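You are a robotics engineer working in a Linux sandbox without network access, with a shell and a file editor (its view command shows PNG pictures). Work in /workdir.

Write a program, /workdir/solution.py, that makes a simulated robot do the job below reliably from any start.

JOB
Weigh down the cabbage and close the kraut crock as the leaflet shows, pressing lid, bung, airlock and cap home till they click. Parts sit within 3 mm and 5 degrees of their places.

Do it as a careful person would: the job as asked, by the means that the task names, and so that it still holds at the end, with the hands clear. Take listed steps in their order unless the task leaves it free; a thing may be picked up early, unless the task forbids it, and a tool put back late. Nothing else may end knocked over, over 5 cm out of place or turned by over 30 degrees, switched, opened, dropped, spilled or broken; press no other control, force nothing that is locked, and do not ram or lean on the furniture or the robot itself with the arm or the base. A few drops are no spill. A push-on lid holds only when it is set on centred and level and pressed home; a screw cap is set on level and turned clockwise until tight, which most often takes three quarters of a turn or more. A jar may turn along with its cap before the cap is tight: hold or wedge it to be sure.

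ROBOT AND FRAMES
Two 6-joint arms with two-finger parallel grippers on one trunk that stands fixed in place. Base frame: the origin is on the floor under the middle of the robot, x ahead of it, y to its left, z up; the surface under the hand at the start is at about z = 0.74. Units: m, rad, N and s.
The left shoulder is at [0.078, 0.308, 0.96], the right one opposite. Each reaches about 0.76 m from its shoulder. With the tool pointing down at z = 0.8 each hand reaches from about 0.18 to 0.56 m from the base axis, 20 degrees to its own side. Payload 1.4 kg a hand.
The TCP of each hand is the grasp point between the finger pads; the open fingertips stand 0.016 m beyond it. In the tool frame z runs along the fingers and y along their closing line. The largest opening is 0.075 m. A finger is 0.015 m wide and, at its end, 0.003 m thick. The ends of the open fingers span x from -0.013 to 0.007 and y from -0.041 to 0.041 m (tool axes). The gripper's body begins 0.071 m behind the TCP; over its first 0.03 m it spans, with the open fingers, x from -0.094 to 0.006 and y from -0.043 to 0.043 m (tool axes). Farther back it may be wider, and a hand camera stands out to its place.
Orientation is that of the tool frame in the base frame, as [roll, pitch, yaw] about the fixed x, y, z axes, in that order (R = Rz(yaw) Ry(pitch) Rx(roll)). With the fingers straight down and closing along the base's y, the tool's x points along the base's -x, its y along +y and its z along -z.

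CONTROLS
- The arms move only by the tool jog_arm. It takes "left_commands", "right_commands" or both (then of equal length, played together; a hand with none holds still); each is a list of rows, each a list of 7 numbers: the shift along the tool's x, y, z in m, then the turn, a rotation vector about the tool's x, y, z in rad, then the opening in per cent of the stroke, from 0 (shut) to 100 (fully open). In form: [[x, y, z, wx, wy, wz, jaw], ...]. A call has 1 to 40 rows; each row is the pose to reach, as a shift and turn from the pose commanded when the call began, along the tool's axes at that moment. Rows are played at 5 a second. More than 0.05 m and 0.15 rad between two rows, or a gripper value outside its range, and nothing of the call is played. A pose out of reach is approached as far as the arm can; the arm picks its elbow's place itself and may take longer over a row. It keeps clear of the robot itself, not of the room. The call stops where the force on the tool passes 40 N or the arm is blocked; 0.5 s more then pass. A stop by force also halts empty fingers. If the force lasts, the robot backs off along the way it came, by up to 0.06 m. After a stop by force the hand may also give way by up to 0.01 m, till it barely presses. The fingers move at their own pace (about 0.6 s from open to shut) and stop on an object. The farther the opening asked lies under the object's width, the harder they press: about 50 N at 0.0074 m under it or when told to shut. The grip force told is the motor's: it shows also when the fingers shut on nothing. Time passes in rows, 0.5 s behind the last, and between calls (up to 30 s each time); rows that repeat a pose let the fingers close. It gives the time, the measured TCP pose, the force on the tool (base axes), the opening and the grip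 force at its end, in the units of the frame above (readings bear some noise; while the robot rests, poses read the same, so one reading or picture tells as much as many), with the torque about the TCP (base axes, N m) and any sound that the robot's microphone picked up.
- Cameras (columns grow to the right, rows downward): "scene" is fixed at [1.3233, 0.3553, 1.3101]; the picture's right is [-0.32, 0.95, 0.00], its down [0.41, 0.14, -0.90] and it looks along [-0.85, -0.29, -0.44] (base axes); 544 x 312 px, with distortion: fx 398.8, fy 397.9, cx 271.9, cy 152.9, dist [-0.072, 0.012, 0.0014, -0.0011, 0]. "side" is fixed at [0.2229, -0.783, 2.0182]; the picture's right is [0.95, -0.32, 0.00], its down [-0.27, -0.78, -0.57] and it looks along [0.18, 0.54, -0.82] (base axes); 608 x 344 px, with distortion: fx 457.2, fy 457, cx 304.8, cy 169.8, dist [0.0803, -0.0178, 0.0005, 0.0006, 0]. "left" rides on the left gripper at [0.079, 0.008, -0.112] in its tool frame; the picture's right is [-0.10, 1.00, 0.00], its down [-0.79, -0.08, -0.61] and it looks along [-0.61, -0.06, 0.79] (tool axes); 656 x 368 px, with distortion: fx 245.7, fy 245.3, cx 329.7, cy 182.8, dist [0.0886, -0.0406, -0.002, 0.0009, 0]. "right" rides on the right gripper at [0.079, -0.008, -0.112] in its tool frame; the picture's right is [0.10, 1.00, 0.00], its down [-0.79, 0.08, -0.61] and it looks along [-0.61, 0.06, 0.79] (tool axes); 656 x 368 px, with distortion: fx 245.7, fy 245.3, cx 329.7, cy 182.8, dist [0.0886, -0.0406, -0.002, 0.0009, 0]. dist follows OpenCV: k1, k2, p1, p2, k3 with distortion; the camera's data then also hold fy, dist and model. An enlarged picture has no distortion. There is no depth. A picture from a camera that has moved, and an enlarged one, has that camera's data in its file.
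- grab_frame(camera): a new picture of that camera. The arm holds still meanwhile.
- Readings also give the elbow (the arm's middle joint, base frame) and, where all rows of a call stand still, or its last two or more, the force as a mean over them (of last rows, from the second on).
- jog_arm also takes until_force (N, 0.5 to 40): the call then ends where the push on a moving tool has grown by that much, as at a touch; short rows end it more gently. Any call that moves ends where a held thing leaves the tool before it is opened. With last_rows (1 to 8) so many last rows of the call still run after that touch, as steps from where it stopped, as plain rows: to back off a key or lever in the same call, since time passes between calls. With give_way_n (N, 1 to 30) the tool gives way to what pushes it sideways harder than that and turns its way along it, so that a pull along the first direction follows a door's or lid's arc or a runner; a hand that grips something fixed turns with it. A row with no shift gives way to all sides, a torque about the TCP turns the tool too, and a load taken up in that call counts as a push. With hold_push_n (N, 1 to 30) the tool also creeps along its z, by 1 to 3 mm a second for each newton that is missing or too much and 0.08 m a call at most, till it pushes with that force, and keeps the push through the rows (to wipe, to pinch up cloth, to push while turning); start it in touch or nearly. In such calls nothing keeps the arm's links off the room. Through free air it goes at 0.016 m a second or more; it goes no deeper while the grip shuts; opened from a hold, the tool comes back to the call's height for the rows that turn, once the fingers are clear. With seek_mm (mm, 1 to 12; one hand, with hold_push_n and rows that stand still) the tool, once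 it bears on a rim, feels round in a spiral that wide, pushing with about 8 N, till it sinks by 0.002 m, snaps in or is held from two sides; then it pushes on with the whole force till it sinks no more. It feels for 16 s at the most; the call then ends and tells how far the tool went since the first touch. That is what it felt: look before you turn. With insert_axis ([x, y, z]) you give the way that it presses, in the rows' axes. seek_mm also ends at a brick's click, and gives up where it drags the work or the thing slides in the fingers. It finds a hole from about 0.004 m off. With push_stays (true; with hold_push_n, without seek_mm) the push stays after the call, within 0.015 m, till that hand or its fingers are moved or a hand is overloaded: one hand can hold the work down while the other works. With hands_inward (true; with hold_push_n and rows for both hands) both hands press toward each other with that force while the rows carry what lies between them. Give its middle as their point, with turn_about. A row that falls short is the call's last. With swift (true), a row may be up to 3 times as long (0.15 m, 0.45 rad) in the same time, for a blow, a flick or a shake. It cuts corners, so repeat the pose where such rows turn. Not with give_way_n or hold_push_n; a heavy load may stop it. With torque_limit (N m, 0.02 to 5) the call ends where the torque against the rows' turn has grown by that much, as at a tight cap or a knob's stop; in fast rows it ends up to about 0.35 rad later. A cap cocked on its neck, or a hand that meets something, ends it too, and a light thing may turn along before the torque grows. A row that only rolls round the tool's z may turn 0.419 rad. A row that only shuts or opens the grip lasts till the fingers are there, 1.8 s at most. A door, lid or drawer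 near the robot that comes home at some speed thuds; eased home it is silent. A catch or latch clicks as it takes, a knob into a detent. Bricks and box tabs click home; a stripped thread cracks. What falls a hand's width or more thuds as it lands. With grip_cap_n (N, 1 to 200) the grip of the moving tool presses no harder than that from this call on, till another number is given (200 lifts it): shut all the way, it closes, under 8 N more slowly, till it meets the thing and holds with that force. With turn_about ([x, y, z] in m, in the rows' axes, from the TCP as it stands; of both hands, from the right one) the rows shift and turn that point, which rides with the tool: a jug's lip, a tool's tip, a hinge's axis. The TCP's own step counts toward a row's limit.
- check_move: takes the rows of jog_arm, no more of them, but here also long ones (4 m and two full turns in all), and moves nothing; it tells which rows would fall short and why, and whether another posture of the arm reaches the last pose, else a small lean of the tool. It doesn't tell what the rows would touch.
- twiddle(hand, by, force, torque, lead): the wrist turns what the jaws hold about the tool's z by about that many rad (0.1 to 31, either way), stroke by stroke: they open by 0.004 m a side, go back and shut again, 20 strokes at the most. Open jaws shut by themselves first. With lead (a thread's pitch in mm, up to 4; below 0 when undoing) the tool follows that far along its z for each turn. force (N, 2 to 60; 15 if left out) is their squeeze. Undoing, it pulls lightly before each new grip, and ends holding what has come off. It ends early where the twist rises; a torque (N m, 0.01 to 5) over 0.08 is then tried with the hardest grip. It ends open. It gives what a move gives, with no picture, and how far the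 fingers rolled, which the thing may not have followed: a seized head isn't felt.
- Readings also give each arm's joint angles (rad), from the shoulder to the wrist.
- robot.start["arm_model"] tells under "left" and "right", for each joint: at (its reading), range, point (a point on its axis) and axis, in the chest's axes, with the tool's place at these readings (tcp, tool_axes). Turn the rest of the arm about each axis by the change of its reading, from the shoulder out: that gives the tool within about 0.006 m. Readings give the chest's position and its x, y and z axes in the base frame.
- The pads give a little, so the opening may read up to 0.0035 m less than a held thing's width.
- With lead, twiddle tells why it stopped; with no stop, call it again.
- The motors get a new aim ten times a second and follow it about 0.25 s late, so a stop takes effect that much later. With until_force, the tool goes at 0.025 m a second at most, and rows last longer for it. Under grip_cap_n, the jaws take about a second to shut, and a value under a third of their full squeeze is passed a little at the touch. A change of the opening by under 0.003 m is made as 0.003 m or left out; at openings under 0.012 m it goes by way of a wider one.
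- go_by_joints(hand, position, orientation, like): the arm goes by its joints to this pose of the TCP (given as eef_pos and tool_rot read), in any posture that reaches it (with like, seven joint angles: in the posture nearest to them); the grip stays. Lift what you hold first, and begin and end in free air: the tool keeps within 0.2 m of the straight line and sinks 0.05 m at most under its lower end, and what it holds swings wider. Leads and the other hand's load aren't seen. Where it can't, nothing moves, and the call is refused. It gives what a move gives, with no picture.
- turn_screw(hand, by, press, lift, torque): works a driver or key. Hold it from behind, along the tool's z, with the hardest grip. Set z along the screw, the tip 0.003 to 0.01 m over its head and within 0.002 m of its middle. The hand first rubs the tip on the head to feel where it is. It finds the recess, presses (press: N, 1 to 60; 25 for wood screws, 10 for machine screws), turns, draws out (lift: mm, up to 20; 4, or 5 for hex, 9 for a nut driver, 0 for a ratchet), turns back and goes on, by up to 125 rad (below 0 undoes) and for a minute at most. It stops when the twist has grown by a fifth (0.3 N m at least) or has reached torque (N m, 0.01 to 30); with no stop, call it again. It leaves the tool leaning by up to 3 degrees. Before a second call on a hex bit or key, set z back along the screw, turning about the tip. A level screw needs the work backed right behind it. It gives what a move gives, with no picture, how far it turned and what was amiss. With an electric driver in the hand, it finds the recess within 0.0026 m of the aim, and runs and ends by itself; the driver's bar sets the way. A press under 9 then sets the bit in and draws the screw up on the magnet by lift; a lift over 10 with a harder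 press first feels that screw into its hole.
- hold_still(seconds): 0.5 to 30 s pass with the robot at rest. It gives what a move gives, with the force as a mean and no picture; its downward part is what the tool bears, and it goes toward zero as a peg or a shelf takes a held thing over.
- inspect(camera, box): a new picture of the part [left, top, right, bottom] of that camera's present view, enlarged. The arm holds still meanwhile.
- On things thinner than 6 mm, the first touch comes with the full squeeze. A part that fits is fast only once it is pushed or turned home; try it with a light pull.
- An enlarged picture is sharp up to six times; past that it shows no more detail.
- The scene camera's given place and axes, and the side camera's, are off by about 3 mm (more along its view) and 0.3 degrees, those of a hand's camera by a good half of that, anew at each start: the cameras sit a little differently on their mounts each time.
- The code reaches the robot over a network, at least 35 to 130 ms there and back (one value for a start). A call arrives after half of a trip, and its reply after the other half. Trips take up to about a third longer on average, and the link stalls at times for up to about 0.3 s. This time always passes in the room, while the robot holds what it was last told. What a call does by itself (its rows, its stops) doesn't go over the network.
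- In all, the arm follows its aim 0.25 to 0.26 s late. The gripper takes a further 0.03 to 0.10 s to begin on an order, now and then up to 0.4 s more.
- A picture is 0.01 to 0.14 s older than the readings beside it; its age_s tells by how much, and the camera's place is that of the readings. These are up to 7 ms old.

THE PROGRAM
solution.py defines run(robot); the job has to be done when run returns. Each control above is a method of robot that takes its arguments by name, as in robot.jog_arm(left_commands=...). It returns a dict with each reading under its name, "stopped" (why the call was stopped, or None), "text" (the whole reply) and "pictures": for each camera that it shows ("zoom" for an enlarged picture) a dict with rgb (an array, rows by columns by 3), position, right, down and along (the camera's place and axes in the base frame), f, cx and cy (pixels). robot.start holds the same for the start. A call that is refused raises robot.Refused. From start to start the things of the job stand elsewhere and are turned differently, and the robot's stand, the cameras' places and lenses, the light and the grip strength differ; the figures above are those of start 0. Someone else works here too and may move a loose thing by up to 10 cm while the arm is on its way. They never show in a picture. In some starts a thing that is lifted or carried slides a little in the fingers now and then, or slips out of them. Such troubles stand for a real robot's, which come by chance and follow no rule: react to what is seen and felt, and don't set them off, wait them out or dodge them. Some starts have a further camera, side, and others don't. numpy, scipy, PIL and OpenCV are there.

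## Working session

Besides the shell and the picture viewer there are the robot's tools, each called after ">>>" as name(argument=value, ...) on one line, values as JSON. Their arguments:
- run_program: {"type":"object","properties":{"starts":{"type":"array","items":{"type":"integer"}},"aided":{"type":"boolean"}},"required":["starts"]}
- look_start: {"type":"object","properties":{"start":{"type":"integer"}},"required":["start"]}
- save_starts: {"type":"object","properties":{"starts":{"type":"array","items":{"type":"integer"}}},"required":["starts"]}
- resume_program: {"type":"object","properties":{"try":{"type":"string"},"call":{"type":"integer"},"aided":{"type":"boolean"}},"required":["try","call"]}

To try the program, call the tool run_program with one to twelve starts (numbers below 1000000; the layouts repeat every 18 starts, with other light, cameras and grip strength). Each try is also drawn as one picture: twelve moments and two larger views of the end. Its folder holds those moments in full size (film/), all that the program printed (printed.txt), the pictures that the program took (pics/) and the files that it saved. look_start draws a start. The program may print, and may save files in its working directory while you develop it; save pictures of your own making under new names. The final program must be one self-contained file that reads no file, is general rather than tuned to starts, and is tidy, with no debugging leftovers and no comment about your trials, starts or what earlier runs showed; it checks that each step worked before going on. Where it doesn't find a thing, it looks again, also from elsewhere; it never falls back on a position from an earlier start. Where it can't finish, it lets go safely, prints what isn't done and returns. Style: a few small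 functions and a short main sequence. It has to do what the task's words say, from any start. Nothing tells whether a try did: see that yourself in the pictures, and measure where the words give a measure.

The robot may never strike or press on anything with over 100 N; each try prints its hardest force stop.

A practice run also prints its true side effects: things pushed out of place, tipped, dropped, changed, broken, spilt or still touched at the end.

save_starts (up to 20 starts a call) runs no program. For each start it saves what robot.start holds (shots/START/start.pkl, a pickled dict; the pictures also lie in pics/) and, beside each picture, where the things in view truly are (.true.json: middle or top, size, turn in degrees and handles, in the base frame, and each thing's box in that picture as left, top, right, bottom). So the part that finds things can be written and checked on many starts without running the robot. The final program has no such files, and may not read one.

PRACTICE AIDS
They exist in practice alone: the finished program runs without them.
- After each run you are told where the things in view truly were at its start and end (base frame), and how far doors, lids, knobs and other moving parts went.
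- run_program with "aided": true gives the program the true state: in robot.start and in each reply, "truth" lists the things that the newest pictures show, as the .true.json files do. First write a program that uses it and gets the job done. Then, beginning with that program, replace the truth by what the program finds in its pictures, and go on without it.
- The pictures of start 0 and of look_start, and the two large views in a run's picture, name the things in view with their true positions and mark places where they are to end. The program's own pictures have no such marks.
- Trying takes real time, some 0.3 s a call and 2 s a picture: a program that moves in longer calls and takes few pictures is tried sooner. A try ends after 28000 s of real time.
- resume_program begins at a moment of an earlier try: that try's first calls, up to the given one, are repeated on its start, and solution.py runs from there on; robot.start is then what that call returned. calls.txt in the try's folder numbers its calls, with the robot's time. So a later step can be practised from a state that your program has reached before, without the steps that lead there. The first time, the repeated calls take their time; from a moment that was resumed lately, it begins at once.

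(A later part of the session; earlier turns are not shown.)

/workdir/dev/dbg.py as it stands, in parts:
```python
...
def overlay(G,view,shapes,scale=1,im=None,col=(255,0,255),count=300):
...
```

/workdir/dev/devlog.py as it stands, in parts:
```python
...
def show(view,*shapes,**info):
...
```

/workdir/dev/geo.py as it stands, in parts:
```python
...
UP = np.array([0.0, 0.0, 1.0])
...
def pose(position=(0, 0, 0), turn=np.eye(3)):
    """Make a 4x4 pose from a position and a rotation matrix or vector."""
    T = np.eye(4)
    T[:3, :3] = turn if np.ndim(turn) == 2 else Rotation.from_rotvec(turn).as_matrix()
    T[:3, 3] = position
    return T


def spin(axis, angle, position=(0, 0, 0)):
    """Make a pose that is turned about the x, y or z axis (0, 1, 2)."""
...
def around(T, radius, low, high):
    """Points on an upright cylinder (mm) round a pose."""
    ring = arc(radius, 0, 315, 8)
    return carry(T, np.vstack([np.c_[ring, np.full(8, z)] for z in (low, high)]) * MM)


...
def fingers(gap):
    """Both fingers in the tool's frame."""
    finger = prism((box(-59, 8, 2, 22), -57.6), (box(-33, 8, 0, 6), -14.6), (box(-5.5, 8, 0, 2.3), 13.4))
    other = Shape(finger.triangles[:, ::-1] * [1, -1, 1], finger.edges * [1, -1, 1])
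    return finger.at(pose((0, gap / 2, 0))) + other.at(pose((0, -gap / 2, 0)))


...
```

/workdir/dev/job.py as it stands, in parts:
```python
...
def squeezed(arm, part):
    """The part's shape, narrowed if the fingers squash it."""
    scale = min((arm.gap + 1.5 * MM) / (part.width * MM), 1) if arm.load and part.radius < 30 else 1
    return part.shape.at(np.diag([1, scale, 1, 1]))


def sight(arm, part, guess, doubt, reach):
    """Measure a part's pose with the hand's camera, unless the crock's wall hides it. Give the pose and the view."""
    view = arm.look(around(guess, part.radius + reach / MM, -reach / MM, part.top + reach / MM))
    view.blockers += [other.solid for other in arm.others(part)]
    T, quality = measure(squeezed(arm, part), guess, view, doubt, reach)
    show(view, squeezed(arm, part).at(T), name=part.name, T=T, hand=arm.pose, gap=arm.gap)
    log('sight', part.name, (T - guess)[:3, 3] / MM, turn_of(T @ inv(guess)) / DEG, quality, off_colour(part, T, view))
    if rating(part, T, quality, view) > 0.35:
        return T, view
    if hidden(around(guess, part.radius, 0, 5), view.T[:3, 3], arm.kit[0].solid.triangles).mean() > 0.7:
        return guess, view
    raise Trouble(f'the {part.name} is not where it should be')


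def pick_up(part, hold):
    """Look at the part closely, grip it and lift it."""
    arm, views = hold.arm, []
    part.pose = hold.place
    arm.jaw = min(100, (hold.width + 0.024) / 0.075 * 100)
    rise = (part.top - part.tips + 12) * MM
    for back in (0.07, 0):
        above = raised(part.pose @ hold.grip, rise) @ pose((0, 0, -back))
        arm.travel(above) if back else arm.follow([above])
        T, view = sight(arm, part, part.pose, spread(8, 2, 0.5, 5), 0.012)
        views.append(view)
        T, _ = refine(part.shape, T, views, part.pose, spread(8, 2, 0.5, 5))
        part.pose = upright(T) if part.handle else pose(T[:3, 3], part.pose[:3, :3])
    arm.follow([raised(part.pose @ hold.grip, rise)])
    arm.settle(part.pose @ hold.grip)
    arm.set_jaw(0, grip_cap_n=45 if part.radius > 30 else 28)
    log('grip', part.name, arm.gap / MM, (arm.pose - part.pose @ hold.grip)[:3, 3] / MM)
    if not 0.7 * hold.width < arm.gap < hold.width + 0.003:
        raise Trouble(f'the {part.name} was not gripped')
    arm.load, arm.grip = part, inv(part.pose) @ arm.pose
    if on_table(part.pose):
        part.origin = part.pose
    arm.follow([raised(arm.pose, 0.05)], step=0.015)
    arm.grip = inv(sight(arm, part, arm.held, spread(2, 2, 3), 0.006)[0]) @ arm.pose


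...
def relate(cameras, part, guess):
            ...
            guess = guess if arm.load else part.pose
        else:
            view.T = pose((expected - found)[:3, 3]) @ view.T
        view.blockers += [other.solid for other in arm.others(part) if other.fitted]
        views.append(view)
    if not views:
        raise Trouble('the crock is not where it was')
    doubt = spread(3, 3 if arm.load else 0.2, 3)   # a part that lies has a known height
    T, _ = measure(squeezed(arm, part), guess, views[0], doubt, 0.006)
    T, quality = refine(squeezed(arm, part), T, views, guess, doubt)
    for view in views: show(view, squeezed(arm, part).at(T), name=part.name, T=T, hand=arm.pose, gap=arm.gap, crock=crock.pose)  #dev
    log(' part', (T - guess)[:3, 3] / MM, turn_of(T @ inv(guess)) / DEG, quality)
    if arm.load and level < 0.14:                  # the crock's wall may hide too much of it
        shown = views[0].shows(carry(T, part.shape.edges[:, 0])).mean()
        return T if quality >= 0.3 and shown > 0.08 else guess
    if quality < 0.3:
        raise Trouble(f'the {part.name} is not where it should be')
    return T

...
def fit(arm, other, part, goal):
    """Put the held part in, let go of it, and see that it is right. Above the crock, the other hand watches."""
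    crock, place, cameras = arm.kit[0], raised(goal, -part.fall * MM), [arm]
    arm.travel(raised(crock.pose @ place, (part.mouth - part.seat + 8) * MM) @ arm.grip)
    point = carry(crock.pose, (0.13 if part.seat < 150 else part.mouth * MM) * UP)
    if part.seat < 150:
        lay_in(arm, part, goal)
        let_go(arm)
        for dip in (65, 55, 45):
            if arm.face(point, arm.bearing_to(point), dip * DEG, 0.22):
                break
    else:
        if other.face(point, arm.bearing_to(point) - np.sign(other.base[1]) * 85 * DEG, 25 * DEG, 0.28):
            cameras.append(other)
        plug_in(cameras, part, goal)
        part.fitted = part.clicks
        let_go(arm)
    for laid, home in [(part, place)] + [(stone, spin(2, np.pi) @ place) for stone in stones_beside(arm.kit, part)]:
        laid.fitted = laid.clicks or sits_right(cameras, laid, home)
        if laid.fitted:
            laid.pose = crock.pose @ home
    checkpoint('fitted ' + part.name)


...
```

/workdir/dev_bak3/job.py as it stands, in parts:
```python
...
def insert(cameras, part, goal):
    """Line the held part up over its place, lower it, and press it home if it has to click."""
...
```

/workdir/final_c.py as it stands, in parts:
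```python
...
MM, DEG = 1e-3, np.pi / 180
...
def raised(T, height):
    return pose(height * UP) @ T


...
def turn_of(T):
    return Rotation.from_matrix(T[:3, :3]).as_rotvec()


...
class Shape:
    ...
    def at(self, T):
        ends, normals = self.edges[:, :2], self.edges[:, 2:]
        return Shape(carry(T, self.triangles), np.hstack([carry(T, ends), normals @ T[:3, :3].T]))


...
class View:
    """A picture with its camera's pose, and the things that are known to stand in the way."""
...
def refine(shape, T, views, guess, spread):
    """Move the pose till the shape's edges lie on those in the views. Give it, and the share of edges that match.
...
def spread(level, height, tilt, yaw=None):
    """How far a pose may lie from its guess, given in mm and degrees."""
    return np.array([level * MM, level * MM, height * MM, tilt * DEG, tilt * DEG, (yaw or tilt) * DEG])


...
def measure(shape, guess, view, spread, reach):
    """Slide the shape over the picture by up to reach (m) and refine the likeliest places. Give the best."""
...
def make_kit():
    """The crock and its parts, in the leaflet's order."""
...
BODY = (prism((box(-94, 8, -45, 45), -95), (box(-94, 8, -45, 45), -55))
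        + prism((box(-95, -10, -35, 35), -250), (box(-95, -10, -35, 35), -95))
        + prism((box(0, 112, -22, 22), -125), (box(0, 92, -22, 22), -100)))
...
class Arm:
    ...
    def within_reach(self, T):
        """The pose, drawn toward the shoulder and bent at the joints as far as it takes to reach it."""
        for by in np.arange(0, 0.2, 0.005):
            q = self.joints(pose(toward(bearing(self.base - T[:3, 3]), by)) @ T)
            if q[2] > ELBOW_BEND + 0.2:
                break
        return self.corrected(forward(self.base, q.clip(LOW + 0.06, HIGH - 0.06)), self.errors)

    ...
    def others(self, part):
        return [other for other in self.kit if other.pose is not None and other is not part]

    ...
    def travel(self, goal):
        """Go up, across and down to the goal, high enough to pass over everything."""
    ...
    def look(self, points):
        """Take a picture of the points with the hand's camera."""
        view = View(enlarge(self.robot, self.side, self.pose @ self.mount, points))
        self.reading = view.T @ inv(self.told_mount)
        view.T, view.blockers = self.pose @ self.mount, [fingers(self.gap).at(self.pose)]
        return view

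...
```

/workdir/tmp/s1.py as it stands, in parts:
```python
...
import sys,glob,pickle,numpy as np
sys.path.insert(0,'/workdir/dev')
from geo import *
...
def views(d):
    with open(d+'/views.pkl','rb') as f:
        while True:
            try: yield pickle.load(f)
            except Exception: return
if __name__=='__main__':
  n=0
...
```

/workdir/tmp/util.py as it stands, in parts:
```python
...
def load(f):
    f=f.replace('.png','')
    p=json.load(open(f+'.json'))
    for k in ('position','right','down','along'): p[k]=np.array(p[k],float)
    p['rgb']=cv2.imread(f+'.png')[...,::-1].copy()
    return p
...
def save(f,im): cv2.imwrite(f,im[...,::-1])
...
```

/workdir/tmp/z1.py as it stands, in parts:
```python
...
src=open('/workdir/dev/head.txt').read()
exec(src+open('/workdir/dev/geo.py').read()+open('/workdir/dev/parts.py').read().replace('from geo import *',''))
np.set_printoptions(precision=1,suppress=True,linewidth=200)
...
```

View /workdir/tmp/m.png

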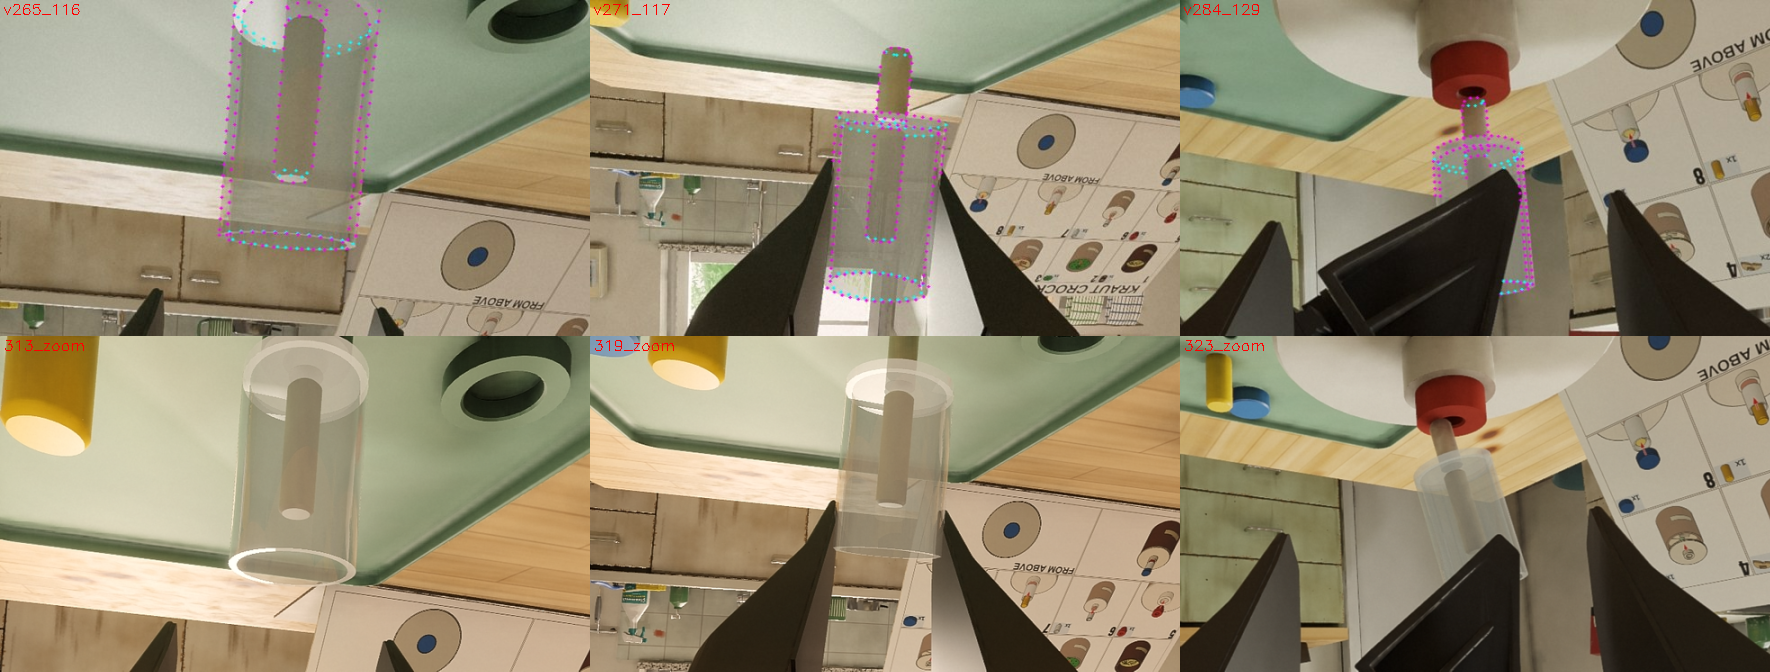

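```bash
cd /workdir && cat > tmp/s3.py <<'EOF'
import sys; sys.path.insert(0,'/workdir/tmp')
from s2 import *
from s1 import views
ref=[v for v in views('/workdir/runs/039_start92') if v['info'].get('name')=='cup'][:4]
ims=[]
for n,r in zip((311,313,319,322),ref):
    v=View(util.load(f'/workdir/tmp/keep30008/{n}_zoom')); told=v.T.copy(); v.T=r['T']; G=r['info']['T']
    T,q=max((measure(cup.shape,raised(G,dz),v,spread(10,15,4),.012) for dz in(0,-.012,-.024)),key=lambda f:f[1])
    T,q=refine(cup.shape,T,[v],T,spread(10,10,4))
    print(n,'told cam',told[:3,3]/MM,'ref cam',r['T'][:3,3]/MM,'cup vs ref',(T-G)[:3,3]/MM,turn_of(T@inv(G))/DEG,round(q,2))
    T2,q2=measure(cup.shape,G,v,spread(2,2,3),.006); print('    narrow',(T2-G)[:3,3]/MM,turn_of(T2@inv(G))/DEG,round(q2,2))
    ims.append(dbg.overlay(geo,v,[cup.shape.at(T)]))
util.save('/workdir/tmp/m.png',np.vstack([np.hstack(ims[:2]),np.hstack(ims[2:])]))
EOF
python3 tmp/s3.py
```

```text
311 told cam [ 329.4 -250.1  910.5] ref cam [ 338.  -272.3  906.7] cup vs ref [-1.6  0.1 -0.6] [ 0.3  0.7 -1.3] 0.66
    narrow [-1.5  0.1 -0.7] [ 0.3  0.6 -0.4] 0.66
313 told cam [ 384.8 -244.2  869.1] ref cam [ 393.7 -263.4  861.7] cup vs ref [ 0.9  2.  -1.5] [-0.1  0.2 -0.4] 0.64
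    narrow [ 0.8  2.  -1.5] [-0.1  0.2 -0.2] 0.64
319 told cam [ 385.9 -242.2  860.3] ref cam [ 392.8 -265.4  852.2] cup vs ref [ -0.6   2.  -27.2] [ 0.3 -0.3  0.8] 0.66
    narrow [ 1.8  2.4 -3.4] [ 1.7 -4.5 -0. ] 0.42
322 told cam [ 434.4  -32.6 1037.1] ref cam [ 445.6  -65.8 1013.4] cup vs ref [-11.8  -6.4 -25.1] [-5.6  8.   0.8] 0.58
    narrow [-2.1  1.  -1. ] [ 1.1 -0.  -0.1] 0.31
```

```bash
cd /workdir && python3 - <<'EOF'
import glob,re,numpy as np,collections
Q=collections.defaultdict(list)
for f in sorted(glob.glob('/workdir/runs/03[1-9]*/log.txt')+glob.glob('/workdir/runs/040*/log.txt')):
    name=None; held=False
    for l in open(f):
        w=l.split()
        if len(w)<2: continue
        if w[1]=='plan': name,held=w[2],False
        elif w[1]=='grip': held=True
        elif w[1]=='sight' and held: Q[name,'lift'].append(float(w[-2]))
        elif w[1]=='part' and held: Q[name,'relate'].append(float(w[-1]))
for k,v in Q.items(): print(k,len(v),np.percentile(v,[0,2,10,50,90]).round(2))
EOF
```

```text
('plate', 'lift') 60 [0.57 0.67 0.73 0.83 0.87]
('plate', 'relate') 491 [0.   0.   0.   0.86 0.96]
('stone', 'lift') 137 [0.58 0.59 0.62 0.68 0.81]
('stone', 'relate') 1109 [0.   0.   0.58 0.76 0.87]
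('lid', 'lift') 46 [0.7  0.71 0.73 0.83 0.87]
('lid', 'relate') 121 [0.46 0.5  0.64 0.7  0.74]
('bung', 'lift') 42 [0.53 0.54 0.55 0.64 0.69]
('bung', 'relate') 114 [0.71 0.76 0.79 0.85 0.89]
('cup', 'lift') 40 [0.5  0.5  0.53 0.6  0.64]
('cup', 'relate') 105 [0.42 0.47 0.51 0.54 0.58]
('bell', 'lift') 41 [0.83 0.84 0.85 0.88 0.9 ]
('bell', 'relate') 261 [0.53 0.59 0.63 0.69 0.79]
('cap', 'lift') 49 [0.83 0.84 0.87 0.92 0.95]
('cap', 'relate') 132 [0.58 0.62 0.77 0.85 0.89]
```

```bash
cd /workdir && python3 - <<'EOF'
p='/workdir/dev/job.py'; s=open(p).read()
old=s[s.index("def sight("):s.index("    show(view, squeezed(arm, part).at(T), name=part.name, T=T, hand=arm.pose, gap=arm.gap)\n")]
new='''def slips(arm):
    """Where the held part should be, and then where it may have slid or tipped to in the fingers."""
    drops = (0, -8, *np.arange(8, arm.load.top - arm.load.tips - 6, 8))
    return [arm.pose @ spin(1, tip * DEG) @ inv(arm.grip) @ pose(-drop * MM * UP)
            for tip, drop in product((0, -12, 12), drops)]


def sight(arm, part, guesses, doubt, reach):
    """Measure a part's pose with the hand's camera, unless the crock's wall hides it. Give the pose and the view."""
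    guess = guesses[0]
    view = arm.look(around(guess, part.radius + reach / MM, -reach / MM, part.top + reach / MM))
    view.blockers += [other.solid for other in arm.others(part)]
    T, quality = best_fit(squeezed(arm, part), guesses, [view], doubt, reach)
'''
s=s.replace(old,new)
s=s.replace("sight(arm, part, part.pose, spread(8, 2, 0.5, 5), 0.012)","sight(arm, part, [part.pose], spread(8, 2, 0.5, 5), 0.012)")
s=s.replace("sight(arm, part, arm.held, spread(2, 2, 3), 0.006)","sight(arm, part, slips(arm), spread(2, 2, 3), 0.006)")
s=s.replace('''    T, _ = measure(squeezed(arm, part), guess, views[0], doubt, 0.006)
    T, quality = refine(squeezed(arm, part), T, views, guess, doubt)
''','''    guesses = slips(arm) if arm.load and level > 0.14 else [guess]
    T, quality = best_fit(squeezed(arm, part), guesses, views, doubt, 0.006)
''')
s=s.replace('''    arm.travel(raised(crock.pose @ place, (part.mouth - part.seat + 8) * MM) @ arm.grip)
''','''    height = part.mouth - part.seat + max(part.top - part.tips - 6, 8)   # clear even if it slides down on the way
    arm.travel(arm.within_reach(raised(crock.pose @ place, height * MM) @ arm.grip))
''')
open(p,'w').write(s)
p='/workdir/dev/geo.py'; s=open(p).read()
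s+='''

def best_fit(shape, guesses, views, spread, reach):
    """Measure from one guess after another till the shape fits well. A later fit has to be clearly better."""
    best = guesses[0], -1.0
    for guess in guesses:
        fit = refine(shape, measure(shape, guess, views[0], spread, reach)[0], views, guess, spread)
        if fit[1] > best[1] + 0.05:
            best = fit
        if best[1] > 0.65:
            break
    return best
'''
open(p,'w').write(s)
EOF
cat > tmp/s4.py <<'EOF'
# offline: does the wide search keep good fits, and recover slid ones?
import sys,glob,types,builtins,time,os
os.environ['OMP_NUM_THREADS']=os.environ['OPENBLAS_NUM_THREADS']='1'
sys.path.insert(0,'/workdir/tmp'); sys.path.insert(0,'/workdir/dev')
builtins.log=builtins.show=lambda *a,**k:None
from s1 import views
from job import *
np.set_printoptions(precision=1,suppress=True,linewidth=200)
def mk(v):
    T=v['T']; return View(dict(position=T[:3,3],right=T[:3,0],down=T[:3,1],along=T[:3,2],f=v['f'],cx=v['centre'][0]+.5,cy=v['centre'][1]+.5,rgb=cv2.imdecode(v['jpg'],1)))
def one(d):
    kit=make_kit(); out=[]; VV=[v for v in views(d) if 'name' in v['info']]
    grips={}
    for l in open(d+'/log.txt'):
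        if '] grip ' in l: grips[l.split()[2]]=int(l[1:l.index(']')])
    for name,g in grips.items():
        part=next(p for p in kit if p.name==name)
        L=[v for v in VV if v['call']>g and v['info']['name']==name][:3]
        if len(L)<3: continue
        for stage,group,doubt in(('lift',L[:1],spread(2,2,3)),('rel',[v for v in L[1:] if v['call']==L[1]['call']],spread(3,3,3))):
            i=group[0]['info']; V=[mk(v) for v in group]
            V[0].blockers=[fingers(i['gap']).at(i['hand'])]
            for v in V[1:]: v.blockers=[(fingers(i['gap'])+BODY).at(i['hand'])]
            if 'crock' in i:
                for v in V: v.blockers+=[kit[0].shape.at(i['crock'])]
            slack=part.top-part.tips-10
            for drop,tip in [(0,0),(slack*.8,0)]+[(14,-10),(5,12)]*(name=='cup'):
                G=i['hand']@spin(1,tip*DEG)@inv(i['hand'])@i['T']@pose(drop*MM*UP)
                arm=types.SimpleNamespace(load=part,pose=i['hand'],grip=inv(G)@i['hand'],gap=i['gap'])
                t=time.time(); T,q=best_fit(squeezed(arm,part),slips(arm),V,doubt,.006); t=time.time()-t
                E=inv(i['T'])@T
                out.append((name,stage,round(drop),tip,norm(E[:3,3])/MM,norm(turn_of(E)[:2])/DEG,q,t))
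    return out
if __name__=='__main__':
    from multiprocessing import Pool
    import collections
    R=collections.defaultdict(list)
    with Pool(2) as p:
        for o in p.map(one,sorted(sum([glob.glob('/workdir/runs/'+a+'*') for a in sys.argv[1:]],[]))):
            for r in o: R[r[:4]].append(r[4:])
    for k,v in R.items():
        v=np.array(v); print(k,len(v),'mm',np.sort(v[:,0])[-3:],'deg',np.sort(v[:,1])[-3:],'qmin %.2f t %.1f'%(v[:,2].min(),v[:,3].mean()))
EOF
time timeout 570 python3 tmp/s4.py 040 036_start7 036_start1008
```

```text
('plate', 'lift', 0, 0) 9 mm [0.1 0.1 0.9] deg [0.  0.1 0.2] qmin 0.47 t 0.6
('plate', 'lift', 11, 0) 9 mm [0.1 0.1 0.7] deg [0.  0.1 0.2] qmin 0.47 t 0.7
('plate', 'rel', 0, 0) 9 mm [0. 0. 0.] deg [0. 0. 0.] qmin 0.82 t 0.2
('plate', 'rel', 11, 0) 9 mm [0.1 0.1 0.1] deg [0. 0. 0.] qmin 0.81 t 0.2
('stone', 'lift', 0, 0) 9 mm [0.3 1.3 2.9] deg [0.1 1.2 2.8] qmin 0.49 t 0.7
('stone', 'lift', 2, 0) 9 mm [0.4 1.3 2.9] deg [0.2 1.2 2.8] qmin 0.49 t 0.7
('stone', 'rel', 0, 0) 9 mm [0.1 0.1 0.3] deg [0.1 0.1 0.2] qmin 0.65 t 0.2
('stone', 'rel', 2, 0) 9 mm [0.1 0.1 0.3] deg [0.1 0.1 0.1] qmin 0.65 t 0.2
('lid', 'lift', 0, 0) 9 mm [0.1 0.1 0.1] deg [0. 0. 0.] qmin 0.69 t 0.1
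('lid', 'lift', 6, 0) 9 mm [0.1 0.1 0.1] deg [0. 0. 0.] qmin 0.69 t 0.2
('lid', 'rel', 0, 0) 9 mm [0. 0. 0.] deg [0. 0. 0.] qmin 0.64 t 0.4
('lid', 'rel', 6, 0) 9 mm [0. 0. 0.] deg [0. 0. 0.] qmin 0.64 t 0.3
('bung', 'lift', 0, 0) 9 mm [0.2 0.3 0.4] deg [0.1 0.1 0.2] qmin 0.57 t 0.4
('bung', 'lift', 1, 0) 9 mm [0.3 0.3 0.4] deg [0.1 0.1 0.2] qmin 0.57 t 0.4
('bung', 'rel', 0, 0) 9 mm [0. 0. 0.] deg [0.  0.1 0.1] qmin 0.79 t 0.2
('bung', 'rel', 1, 0) 9 mm [0. 0. 0.] deg [0.  0.1 0.1] qmin 0.79 t 0.2
('cup', 'lift', 0, 0) 8 mm [0.3 0.4 0.5] deg [0.1 0.3 0.3] qmin 0.54 t 2.3
('cup', 'lift', 27, 0) 8 mm [0.3 0.4 0.5] deg [0.2 0.2 0.3] qmin 0.53 t 2.1
('cup', 'lift', 14, -10) 8 mm [0.5 0.7 0.8] deg [0.4 0.4 0.6] qmin 0.53 t 2.3
('cup', 'lift', 5, 12) 8 mm [0.3 0.4 0.5] deg [0.2 0.2 0.3] qmin 0.53 t 2.3
('cup', 'rel', 0, 0) 8 mm [0. 0. 0.] deg [0.1 0.1 0.1] qmin 0.46 t 3.6
('cup', 'rel', 27, 0) 8 mm [0.  0.1 0.9] deg [0.1 0.1 2.1] qmin 0.46 t 3.0
('cup', 'rel', 14, -10) 8 mm [0.5 0.6 1.2] deg [1.2 1.5 2.4] qmin 0.46 t 3.3
('cup', 'rel', 5, 12) 8 mm [0.3 0.4 0.5] deg [0.5 0.8 1.2] qmin 0.47 t 3.7
('bell', 'lift', 0, 0) 8 mm [0.1 0.1 0.2] deg [0.2 0.5 0.5] qmin 0.83 t 0.1
('bell', 'lift', 2, 0) 8 mm [0.  0.1 0.1] deg [0.1 0.1 0.2] qmin 0.83 t 0.1
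('bell', 'rel', 0, 0) 8 mm [0.1 0.1 0.1] deg [0.1 0.1 0.2] qmin 0.71 t 0.1
('bell', 'rel', 2, 0) 8 mm [0.1 0.1 0.1] deg [0.2 0.2 0.4] qmin 0.71 t 0.1
('cap', 'lift', 0, 0) 8 mm [0.1 0.1 0.1] deg [0. 0. 0.] qmin 0.86 t 0.2
('cap', 'lift', 1, 0) 8 mm [0.1 0.1 0.1] deg [0. 0. 0.] qmin 0.85 t 0.2
('cap', 'rel', 0, 0) 8 mm [0.  0.  0.1] deg [0.  0.  0.1] qmin 0.78 t 0.1
('cap', 'rel', 1, 0) 8 mm [0. 0. 0.] deg [0. 0. 0.] qmin 0.78 t 0.1
real	2m5.285s
user	4m3.520s
sys	0m0.476s
```

```bash
cd /workdir && ls && ls dev && wc -l dev/*.py solution.py && diff -r dev dev_bak8 | head -200
```

```text
build.py
dev
dev_bak3
dev_bak4
dev_bak5
dev_bak6
dev_bak7
dev_bak8
final_a.py
final_b.py
final_c.py
pics
runs
shots
solution.py
start0
tmp
__pycache__
arm.py
calib.py
dbg.py
devlog.py
find.py
geo.py
head.txt
job.py
kin.py
parts.py
plan.py
truth.py
   170 dev/arm.py
   177 dev/calib.py
    16 dev/dbg.py
    48 dev/devlog.py
    41 dev/find.py
   296 dev/geo.py
   331 dev/job.py
    53 dev/kin.py
    77 dev/parts.py
    65 dev/plan.py
    17 dev/truth.py
  1153 solution.py
  2444 total
diff -r dev/calib.py dev_bak8/calib.py
135c135
<         print('The label was not seen. It is taken to be on the side of the crock that no camera reaches.')
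---
>         print('The label is out of sight, so the stones are laid by the side of the crock that could not be seen.')
diff -r dev/geo.py dev_bak8/geo.py
285,296d284
< 
< 
< def best_fit(shape, guesses, views, spread, reach):
<     """Measure from one guess after another till the shape fits well. A later fit has to be clearly better."""
<     best = guesses[0], -1.0
<     for guess in guesses:
<         fit = refine(shape, measure(shape, guess, views[0], spread, reach)[0], views, guess, spread)
<         if fit[1] > best[1] + 0.05:
<             best = fit
<         if best[1] > 0.65:
<             break
<     return best
diff -r dev/job.py dev_bak8/job.py
13,20c13
< def slips(arm):
<     """Where the held part should be, and then where it may have slid or tipped to in the fingers."""
<     drops = (0, -8, *np.arange(8, arm.load.top - arm.load.tips - 6, 8))
<     return [arm.pose @ spin(1, tip * DEG) @ inv(arm.grip) @ pose(-drop * MM * UP)
<             for tip, drop in product((0, -12, 12), drops)]
< 
< 
< def sight(arm, part, guesses, doubt, reach):
---
> def sight(arm, part, guess, doubt, reach):
22d14
<     guess = guesses[0]
25c17
<     T, quality = best_fit(squeezed(arm, part), guesses, [view], doubt, reach)
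---
>     T, quality = measure(squeezed(arm, part), guess, view, doubt, reach)
44c36
<         T, view = sight(arm, part, [part.pose], spread(8, 2, 0.5, 5), 0.012)
---
>         T, view = sight(arm, part, part.pose, spread(8, 2, 0.5, 5), 0.012)
58c50
<     arm.grip = inv(sight(arm, part, slips(arm), spread(2, 2, 3), 0.006)[0]) @ arm.pose
---
>     arm.grip = inv(sight(arm, part, arm.held, spread(2, 2, 3), 0.006)[0]) @ arm.pose
126,127c118,119
<     guesses = slips(arm) if arm.load and level > 0.14 else [guess]
<     T, quality = best_fit(squeezed(arm, part), guesses, views, doubt, 0.006)
---
>     T, _ = measure(squeezed(arm, part), guess, views[0], doubt, 0.006)
>     T, quality = refine(squeezed(arm, part), T, views, guess, doubt)
220,221c212
<     height = part.mouth - part.seat + max(part.top - part.tips - 6, 8)   # clear even if it slides down on the way
<     arm.travel(arm.within_reach(raised(crock.pose @ place, height * MM) @ arm.grip))
---
>     arm.travel(raised(crock.pose @ place, (part.mouth - part.seat + 8) * MM) @ arm.grip)
```

```bash
cd /workdir && cat dev/head.txt dev/job.py
```

```text
"""Weigh down the cabbage and close the kraut crock.

In the leaflet's order: plate, two stones, lid, bung, airlock cup, bell, cap. Each part is found by
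laying a model of its edges on the pictures, lined up with its place by the hands' cameras, and
lowered. Lid, bung, cup and cap are pressed till they click.
"""
from calib import *
from plan import *


# ---------------------------------------------------------------- taking

def squeezed(arm, part):
    """The part's shape, narrowed if the fingers squash it."""
    scale = min((arm.gap + 1.5 * MM) / (part.width * MM), 1) if arm.load and part.radius < 30 else 1
    return part.shape.at(np.diag([1, scale, 1, 1]))


def slips(arm):
    """Where the held part should be, and then where it may have slid or tipped to in the fingers."""
    drops = (0, -8, *np.arange(8, arm.load.top - arm.load.tips - 6, 8))
    return [arm.pose @ spin(1, tip * DEG) @ inv(arm.grip) @ pose(-drop * MM * UP)
            for tip, drop in product((0, -12, 12), drops)]


def sight(arm, part, guesses, doubt, reach):
    """Measure a part's pose with the hand's camera, unless the crock's wall hides it. Give the pose and the view."""
    guess = guesses[0]
    view = arm.look(around(guess, part.radius + reach / MM, -reach / MM, part.top + reach / MM))
    view.blockers += [other.solid for other in arm.others(part)]
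    T, quality = best_fit(squeezed(arm, part), guesses, [view], doubt, reach)
    show(view, squeezed(arm, part).at(T), name=part.name, T=T, hand=arm.pose, gap=arm.gap)
    log('sight', part.name, (T - guess)[:3, 3] / MM, turn_of(T @ inv(guess)) / DEG, quality, off_colour(part, T, view))
    if rating(part, T, quality, view) > 0.35:
        return T, view
    if hidden(around(guess, part.radius, 0, 5), view.T[:3, 3], arm.kit[0].solid.triangles).mean() > 0.7:
        return guess, view
    raise Trouble(f'the {part.name} is not where it should be')


def pick_up(part, hold):
    """Look at the part closely, grip it and lift it."""
    arm, views = hold.arm, []
    part.pose = hold.place
    arm.jaw = min(100, (hold.width + 0.024) / 0.075 * 100)
    rise = (part.top - part.tips + 12) * MM
    for back in (0.07, 0):
        above = raised(part.pose @ hold.grip, rise) @ pose((0, 0, -back))
        arm.travel(above) if back else arm.follow([above])
        T, view = sight(arm, part, [part.pose], spread(8, 2, 0.5, 5), 0.012)
        views.append(view)
        T, _ = refine(part.shape, T, views, part.pose, spread(8, 2, 0.5, 5))
        part.pose = upright(T) if part.handle else pose(T[:3, 3], part.pose[:3, :3])
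    arm.follow([raised(part.pose @ hold.grip, rise)])
    arm.settle(part.pose @ hold.grip)
    arm.set_jaw(0, grip_cap_n=45 if part.radius > 30 else 28)
    log('grip', part.name, arm.gap / MM, (arm.pose - part.pose @ hold.grip)[:3, 3] / MM)
    if not 0.7 * hold.width < arm.gap < hold.width + 0.003:
        raise Trouble(f'the {part.name} was not gripped')
    arm.load, arm.grip = part, inv(part.pose) @ arm.pose
    if on_table(part.pose):
        part.origin = part.pose
    arm.follow([raised(arm.pose, 0.05)], step=0.015)
    arm.grip = inv(sight(arm, part, slips(arm), spread(2, 2, 3), 0.006)[0]) @ arm.pose


def lower(arm, place):
    """Lower the held part toward the place in short stages. If something bears it up, give the height left."""
    lag = 0
    for height in np.arange((arm.held - place)[2, 3] - 0.003, 0.001, -0.004):
        arm.follow([raised(place, height) @ arm.grip], step=0.01, onward=lag > 0.0015)
        lag = (arm.held - place)[2, 3] - height
        log(' lower', height / MM, (arm.held - raised(place, height))[:3, 3] / MM)
        if lag > 0.0045:
            return height + lag
    return 0


def let_go(arm):
    """Open the fingers and draw them off the part."""
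    part = arm.load
    part.pose = raised(upright(arm.held), -part.fall * MM * (not on_table(arm.held)))
    arm.set_jaw(arm.gap + 0.009)
    arm.load = None
    if part.pose[2, 3] < TABLE + 0.14:
        arm.follow([arm.within_reach(raised(arm.pose, 0.06))], step=0.015)
    else:
        arm.follow([raised(arm.pose, 0.004), raised(arm.pose, 0.01) @ pose((0, 0, -0.06))], step=0.015)


def set_aside(arm, place):
    """Stand the held part on a place on the table."""
    arm.travel(raised(place, 0.03) @ arm.grip)
    lower(arm, raised(place, -0.006))
    arm.follow([arm.pose], onward=True)
    let_go(arm)


# ---------------------------------------------------------------- fitting

def relate(cameras, part, guess):
    """Measure the part against its socket in each camera's picture. Give the part's pose.

    The crock and all that is in it are moved to where the first camera sees the socket at the part's level,
    or farther down for a part that is to fall, since the socket may lean."""
    arm, crock, views = cameras[0], cameras[0].kit[0], []
    level = (guess - crock.pose)[2, 3] - 1.5 * part.fall * MM
    socket, corners = part.socket.at(pose(-level * UP)), part.socket.edges[:, 0] / MM
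    corners = corners[(norm(corners[:, :2], axis=1) < part.radius + 25) & (corners[:, 2] > part.mouth - 75)]
    for camera in cameras:
        outline = around(guess, part.radius + 10, -5, part.top + 5)
        view = camera.look(np.vstack([outline, carry(crock.pose, corners * MM)]))
        if camera is not arm:
            view.blockers += [(fingers(arm.gap) + BODY).at(arm.pose)]
        past, expected = copy(view), raised(crock.pose, level)
        past.blockers = view.blockers + [part.shape.at(guess)]
        found, quality = measure(socket, expected, past, spread(8, 3, 1), 0.015)
        show(view, socket.at(found))
        log(' socket', camera.side, (found - expected)[:3, 3] / MM, turn_of(found @ inv(expected)) / DEG, quality)
        if quality < 0.3:
            continue
        if camera is arm:
            move_stack(arm.kit, (found - expected)[:3, 3])
            guess = guess if arm.load else part.pose
        else:
            view.T = pose((expected - found)[:3, 3]) @ view.T
        view.blockers += [other.solid for other in arm.others(part) if other.fitted]
        views.append(view)
    if not views:
        raise Trouble('the crock is not where it was')
    doubt = spread(3, 3 if arm.load else 0.2, 3)   # a part that lies has a known height
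    guesses = slips(arm) if arm.load and level > 0.14 else [guess]
    T, quality = best_fit(squeezed(arm, part), guesses, views, doubt, 0.006)
    for view in views: show(view, squeezed(arm, part).at(T), name=part.name, T=T, hand=arm.pose, gap=arm.gap, crock=crock.pose)  #dev
    log(' part', (T - guess)[:3, 3] / MM, turn_of(T @ inv(guess)) / DEG, quality)
    if arm.load and level < 0.14:                  # the crock's wall may hide too much of it
        shown = views[0].shows(carry(T, part.shape.edges[:, 0])).mean()
        return T if quality >= 0.3 and shown > 0.08 else guess
    if quality < 0.3:
        raise Trouble(f'the {part.name} is not where it should be')
    return T


def align(cameras, part, goal, within):
    """Bring the held part to within so many mm of the goal, which is given in the crock's frame."""
    arm, crock = cameras[0], cameras[0].kit[0]
    for step in range(10):
        arm.grip = inv(relate(cameras, part, arm.held)) @ arm.pose
        miss = inv(crock.pose @ goal) @ arm.held
        log(' miss', miss[:3, 3] / MM, turn_of(miss) / DEG)
        shift, turn = miss[:3, 3] / MM * (1, 1, 0.5), turn_of(miss) / DEG * (1, 1, bool(part.handle))
        if max(norm(shift) / within, norm(turn)) < 1 + 0.3 * max(step - 4, 0):
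            return
        aim = crock.pose @ goal @ arm.grip
        if arm.margin(aim) < 0 or clearance(carry(aim, hand_points(arm.gap)), arm.others(part)) < -0.002:
            raise Trouble(f'the {part.name} has shifted in the fingers')
        arm.settle(aim, within)
    raise Trouble(f'the {part.name} could not be lined up')


def lay_in(arm, part, goal):
    """Lower the plate or a stone into the crock. A stone keeps toward the wall till it is beside the other."""
    crock = arm.kit[0]
    aside, goal = (goal @ pose((0, outward * MM * bool(part.handle), 0)) for outward in (2.2, 0.3))
    for above, below, within in ((0.056, 0.023, 1.6), (0.023, 0.002, 1.2)):
        for _ in range(3):
            align([arm], part, raised(aside, above), within)
            if not lower(arm, raised(crock.pose @ aside, below)):
                break
        else:
            raise Trouble(f'the {part.name} caught on something')
    align([arm], part, raised(goal, 0.002), 1.0)


def plug_in(cameras, part, goal):
    """Line the held part up over its socket, lower it, and press it home if it has to click."""
    arm, crock = cameras[0], cameras[0].kit[0]
    depth = (part.mouth - part.seat - part.fall) * MM
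    for attempt in range(4):
        align(cameras, part, raised(goal, depth + 0.004), 1.0)
        checkpoint('aligned ' + part.name)
        place, arm.clicked = crock.pose @ goal, False
        left = lower(arm, place)
        if part.clicks and left < depth - 0.002:
            arm.follow([place @ arm.grip], onward=True)
            log(' seat', (arm.held - place)[:3, 3] / MM)
            arm.press(32 + 3 * min(attempt, 1))
            if arm.clicked:
                return
        elif not part.clicks and left < 0.01:
            return align(cameras, part, raised(goal, 0.002), 1.0)
        arm.follow([raised(place, depth + 0.011) @ arm.grip], step=0.01)
    raise Trouble(f'the {part.name} did not go home')


def sits_right(cameras, part, place):
    """Tell whether a loose part is seen at its place, which is given in the crock's frame."""
    crock = cameras[0].kit[0]
    part.pose, part.fitted = crock.pose @ place, False
    part.pose = relate(cameras, part, part.pose)
    miss = inv(crock.pose @ place) @ part.pose
    log('placed', part.name, miss[:3, 3] / MM, turn_of(miss) / DEG)
    shift, turn = miss[:3, 3] / MM * (1, 1, 0.5), turn_of(miss) / DEG * (1, 1, bool(part.handle))
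    if part.fall and norm(shift) < 6 and norm(turn) < 5:
        if norm(shift) > 3:
            print(f'The {part.name} is in, but {norm(shift):.1f} mm off centre, and too deep to be gripped again.')
        return True
    return norm(shift) < 1.8 + 0.15 * part.tries and norm(turn) < 2.8


def stones_beside(kit, part):
    """For a stone, the other stone if that lies in the crock."""
    return [other for other in kit if part.handle and other.handle and other is not part and not on_table(other.pose)]


def places_for(kit, part):
    """The poses at which the part may be let go. The stones' straight edges run along the crock's label."""
    place = raised(kit[0].pose, (part.seat + part.fall) * MM)
    places = [place, place @ spin(2, np.pi)] if part.handle else [place]
    return [T for T in places if all(T[:3, 0] @ other.pose[:3, 0] < 0 for other in stones_beside(kit, part))]


def fit(arm, other, part, goal):
    """Put the held part in, let go of it, and see that it is right. Above the crock, the other hand watches."""
    crock, place, cameras = arm.kit[0], raised(goal, -part.fall * MM), [arm]
    height = part.mouth - part.seat + max(part.top - part.tips - 6, 8)   # clear even if it slides down on the way
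    arm.travel(arm.within_reach(raised(crock.pose @ place, height * MM) @ arm.grip))
    point = carry(crock.pose, (0.13 if part.seat < 150 else part.mouth * MM) * UP)
    if part.seat < 150:
        lay_in(arm, part, goal)
        let_go(arm)
        for dip in (65, 55, 45):
            if arm.face(point, arm.bearing_to(point), dip * DEG, 0.22):
                break
    else:
        if other.face(point, arm.bearing_to(point) - np.sign(other.base[1]) * 85 * DEG, 25 * DEG, 0.28):
            cameras.append(other)
        plug_in(cameras, part, goal)
        part.fitted = part.clicks
        let_go(arm)
    for laid, home in [(part, place)] + [(stone, spin(2, np.pi) @ place) for stone in stones_beside(arm.kit, part)]:
        laid.fitted = laid.clicks or sits_right(cameras, laid, home)
        if laid.fitted:
            laid.pose = crock.pose @ home
    checkpoint('fitted ' + part.name)


def withdraw(arm, keep=False):
    """Put back what the hand still holds, unless it is to keep it, and take it clear."""
    if not arm.holds():
        if arm.load and apart(arm.held, arm.kit[0].pose) < 0.02:      # it has dropped onto its place
            arm.load.pose = raised(upright(arm.held), TABLE + arm.load.seat * MM - arm.held[2, 3])
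        arm.load = None
        arm.set_jaw(arm.gap + 0.012)
    if arm.clearance(arm.pose) < 0.03:
        arm.follow([arm.within_reach(raised(arm.pose, 0.04))], step=0.015)
    if arm.load and not keep:
        set_aside(arm, arm.load.origin)
    arm.park()


def recover(arms, part):
    """Draw back, and find the crock and the loose parts anew. The cup can't stand by itself, so it stays held."""
    checkpoint('recovering')
    for arm in sorted(arms, key=Arm.holds):
        withdraw(arm, keep=part.name == 'cup')
    track_crock(arms)
    if not any(arm.load for arm in arms):
        survey(arms, [part for part in arms[0].kit if part.pose is None or not part.fitted and on_table(part.pose)])


def assemble(arms):
    """Bring each part to its place, by way of the table if it needs a new grip. After a mishap, try again."""
    kit, mishap = arms[0].kit, False
    while part := next((part for part in kit if not part.fitted), None):
        part.tries += 1
        if part.tries > 8:
            raise Trouble(f'the {part.name} would not go to its place')
        try:
            if mishap:
                recover(arms, part)
            mishap = False
            if not any(arm.load for arm in arms):
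                take, put = plan(arms, part, places_for(kit, part))
                arm, other = sorted(arms, key=lambda arm: arm is not take.arm)
                goal = inv(kit[0].pose) @ put.place
                other.park()
                pick_up(part, take)
                checkpoint('holding ' + part.name)
            if on_table(put.place):
                set_aside(arm, put.place)
            else:
                fit(arm, other, part, goal)
        except Trouble as trouble:
            print(f'Looking again, as {trouble}.')
            log('TROUBLE', trouble)
            mishap = True


# ---------------------------------------------------------------- the job

def get_bearings(arms):
    """Find the crock, learn the arms' errors on it, and find its label and the parts."""
    kit, crock = arms[0].kit, arms[0].kit[0]
    crock.pose, view = find_crock(arms)
    views = [view]
    for arm in arms:
        arm.errors = np.zeros(9)
        find_fingers(arm)
    for arm, other in (arms, arms[::-1]):
        other.park()
        views += calibrate(arm, crock)
    arms[1].park()
    crock.pose = crock.pose @ spin(2, find_label(arms, crock, views))
    survey(arms, kit[1:])
    checkpoint('surveyed')


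def run(robot):
    kit = make_kit()
    arms = [Arm(robot, side, kit) for side in ('left', 'right')]
    watch(arms)
    try:
        try:
            get_bearings(arms)
        except Trouble as trouble:
            print(f'Looking again, as {trouble}.')
            get_bearings(arms)
        assemble(arms)
        print('The crock is weighed down and closed.')
    except (Trouble, robot.Refused) as trouble:
        print(f'Stopped, as {trouble}. Not fitted:', ', '.join(part.name for part in kit if not part.fitted))
    for arm in sorted(arms, key=Arm.holds):
        try:
            withdraw(arm)
        except (Trouble, robot.Refused) as trouble:
            print(f'The {arm.side} hand is not clear, as {trouble}.')
```

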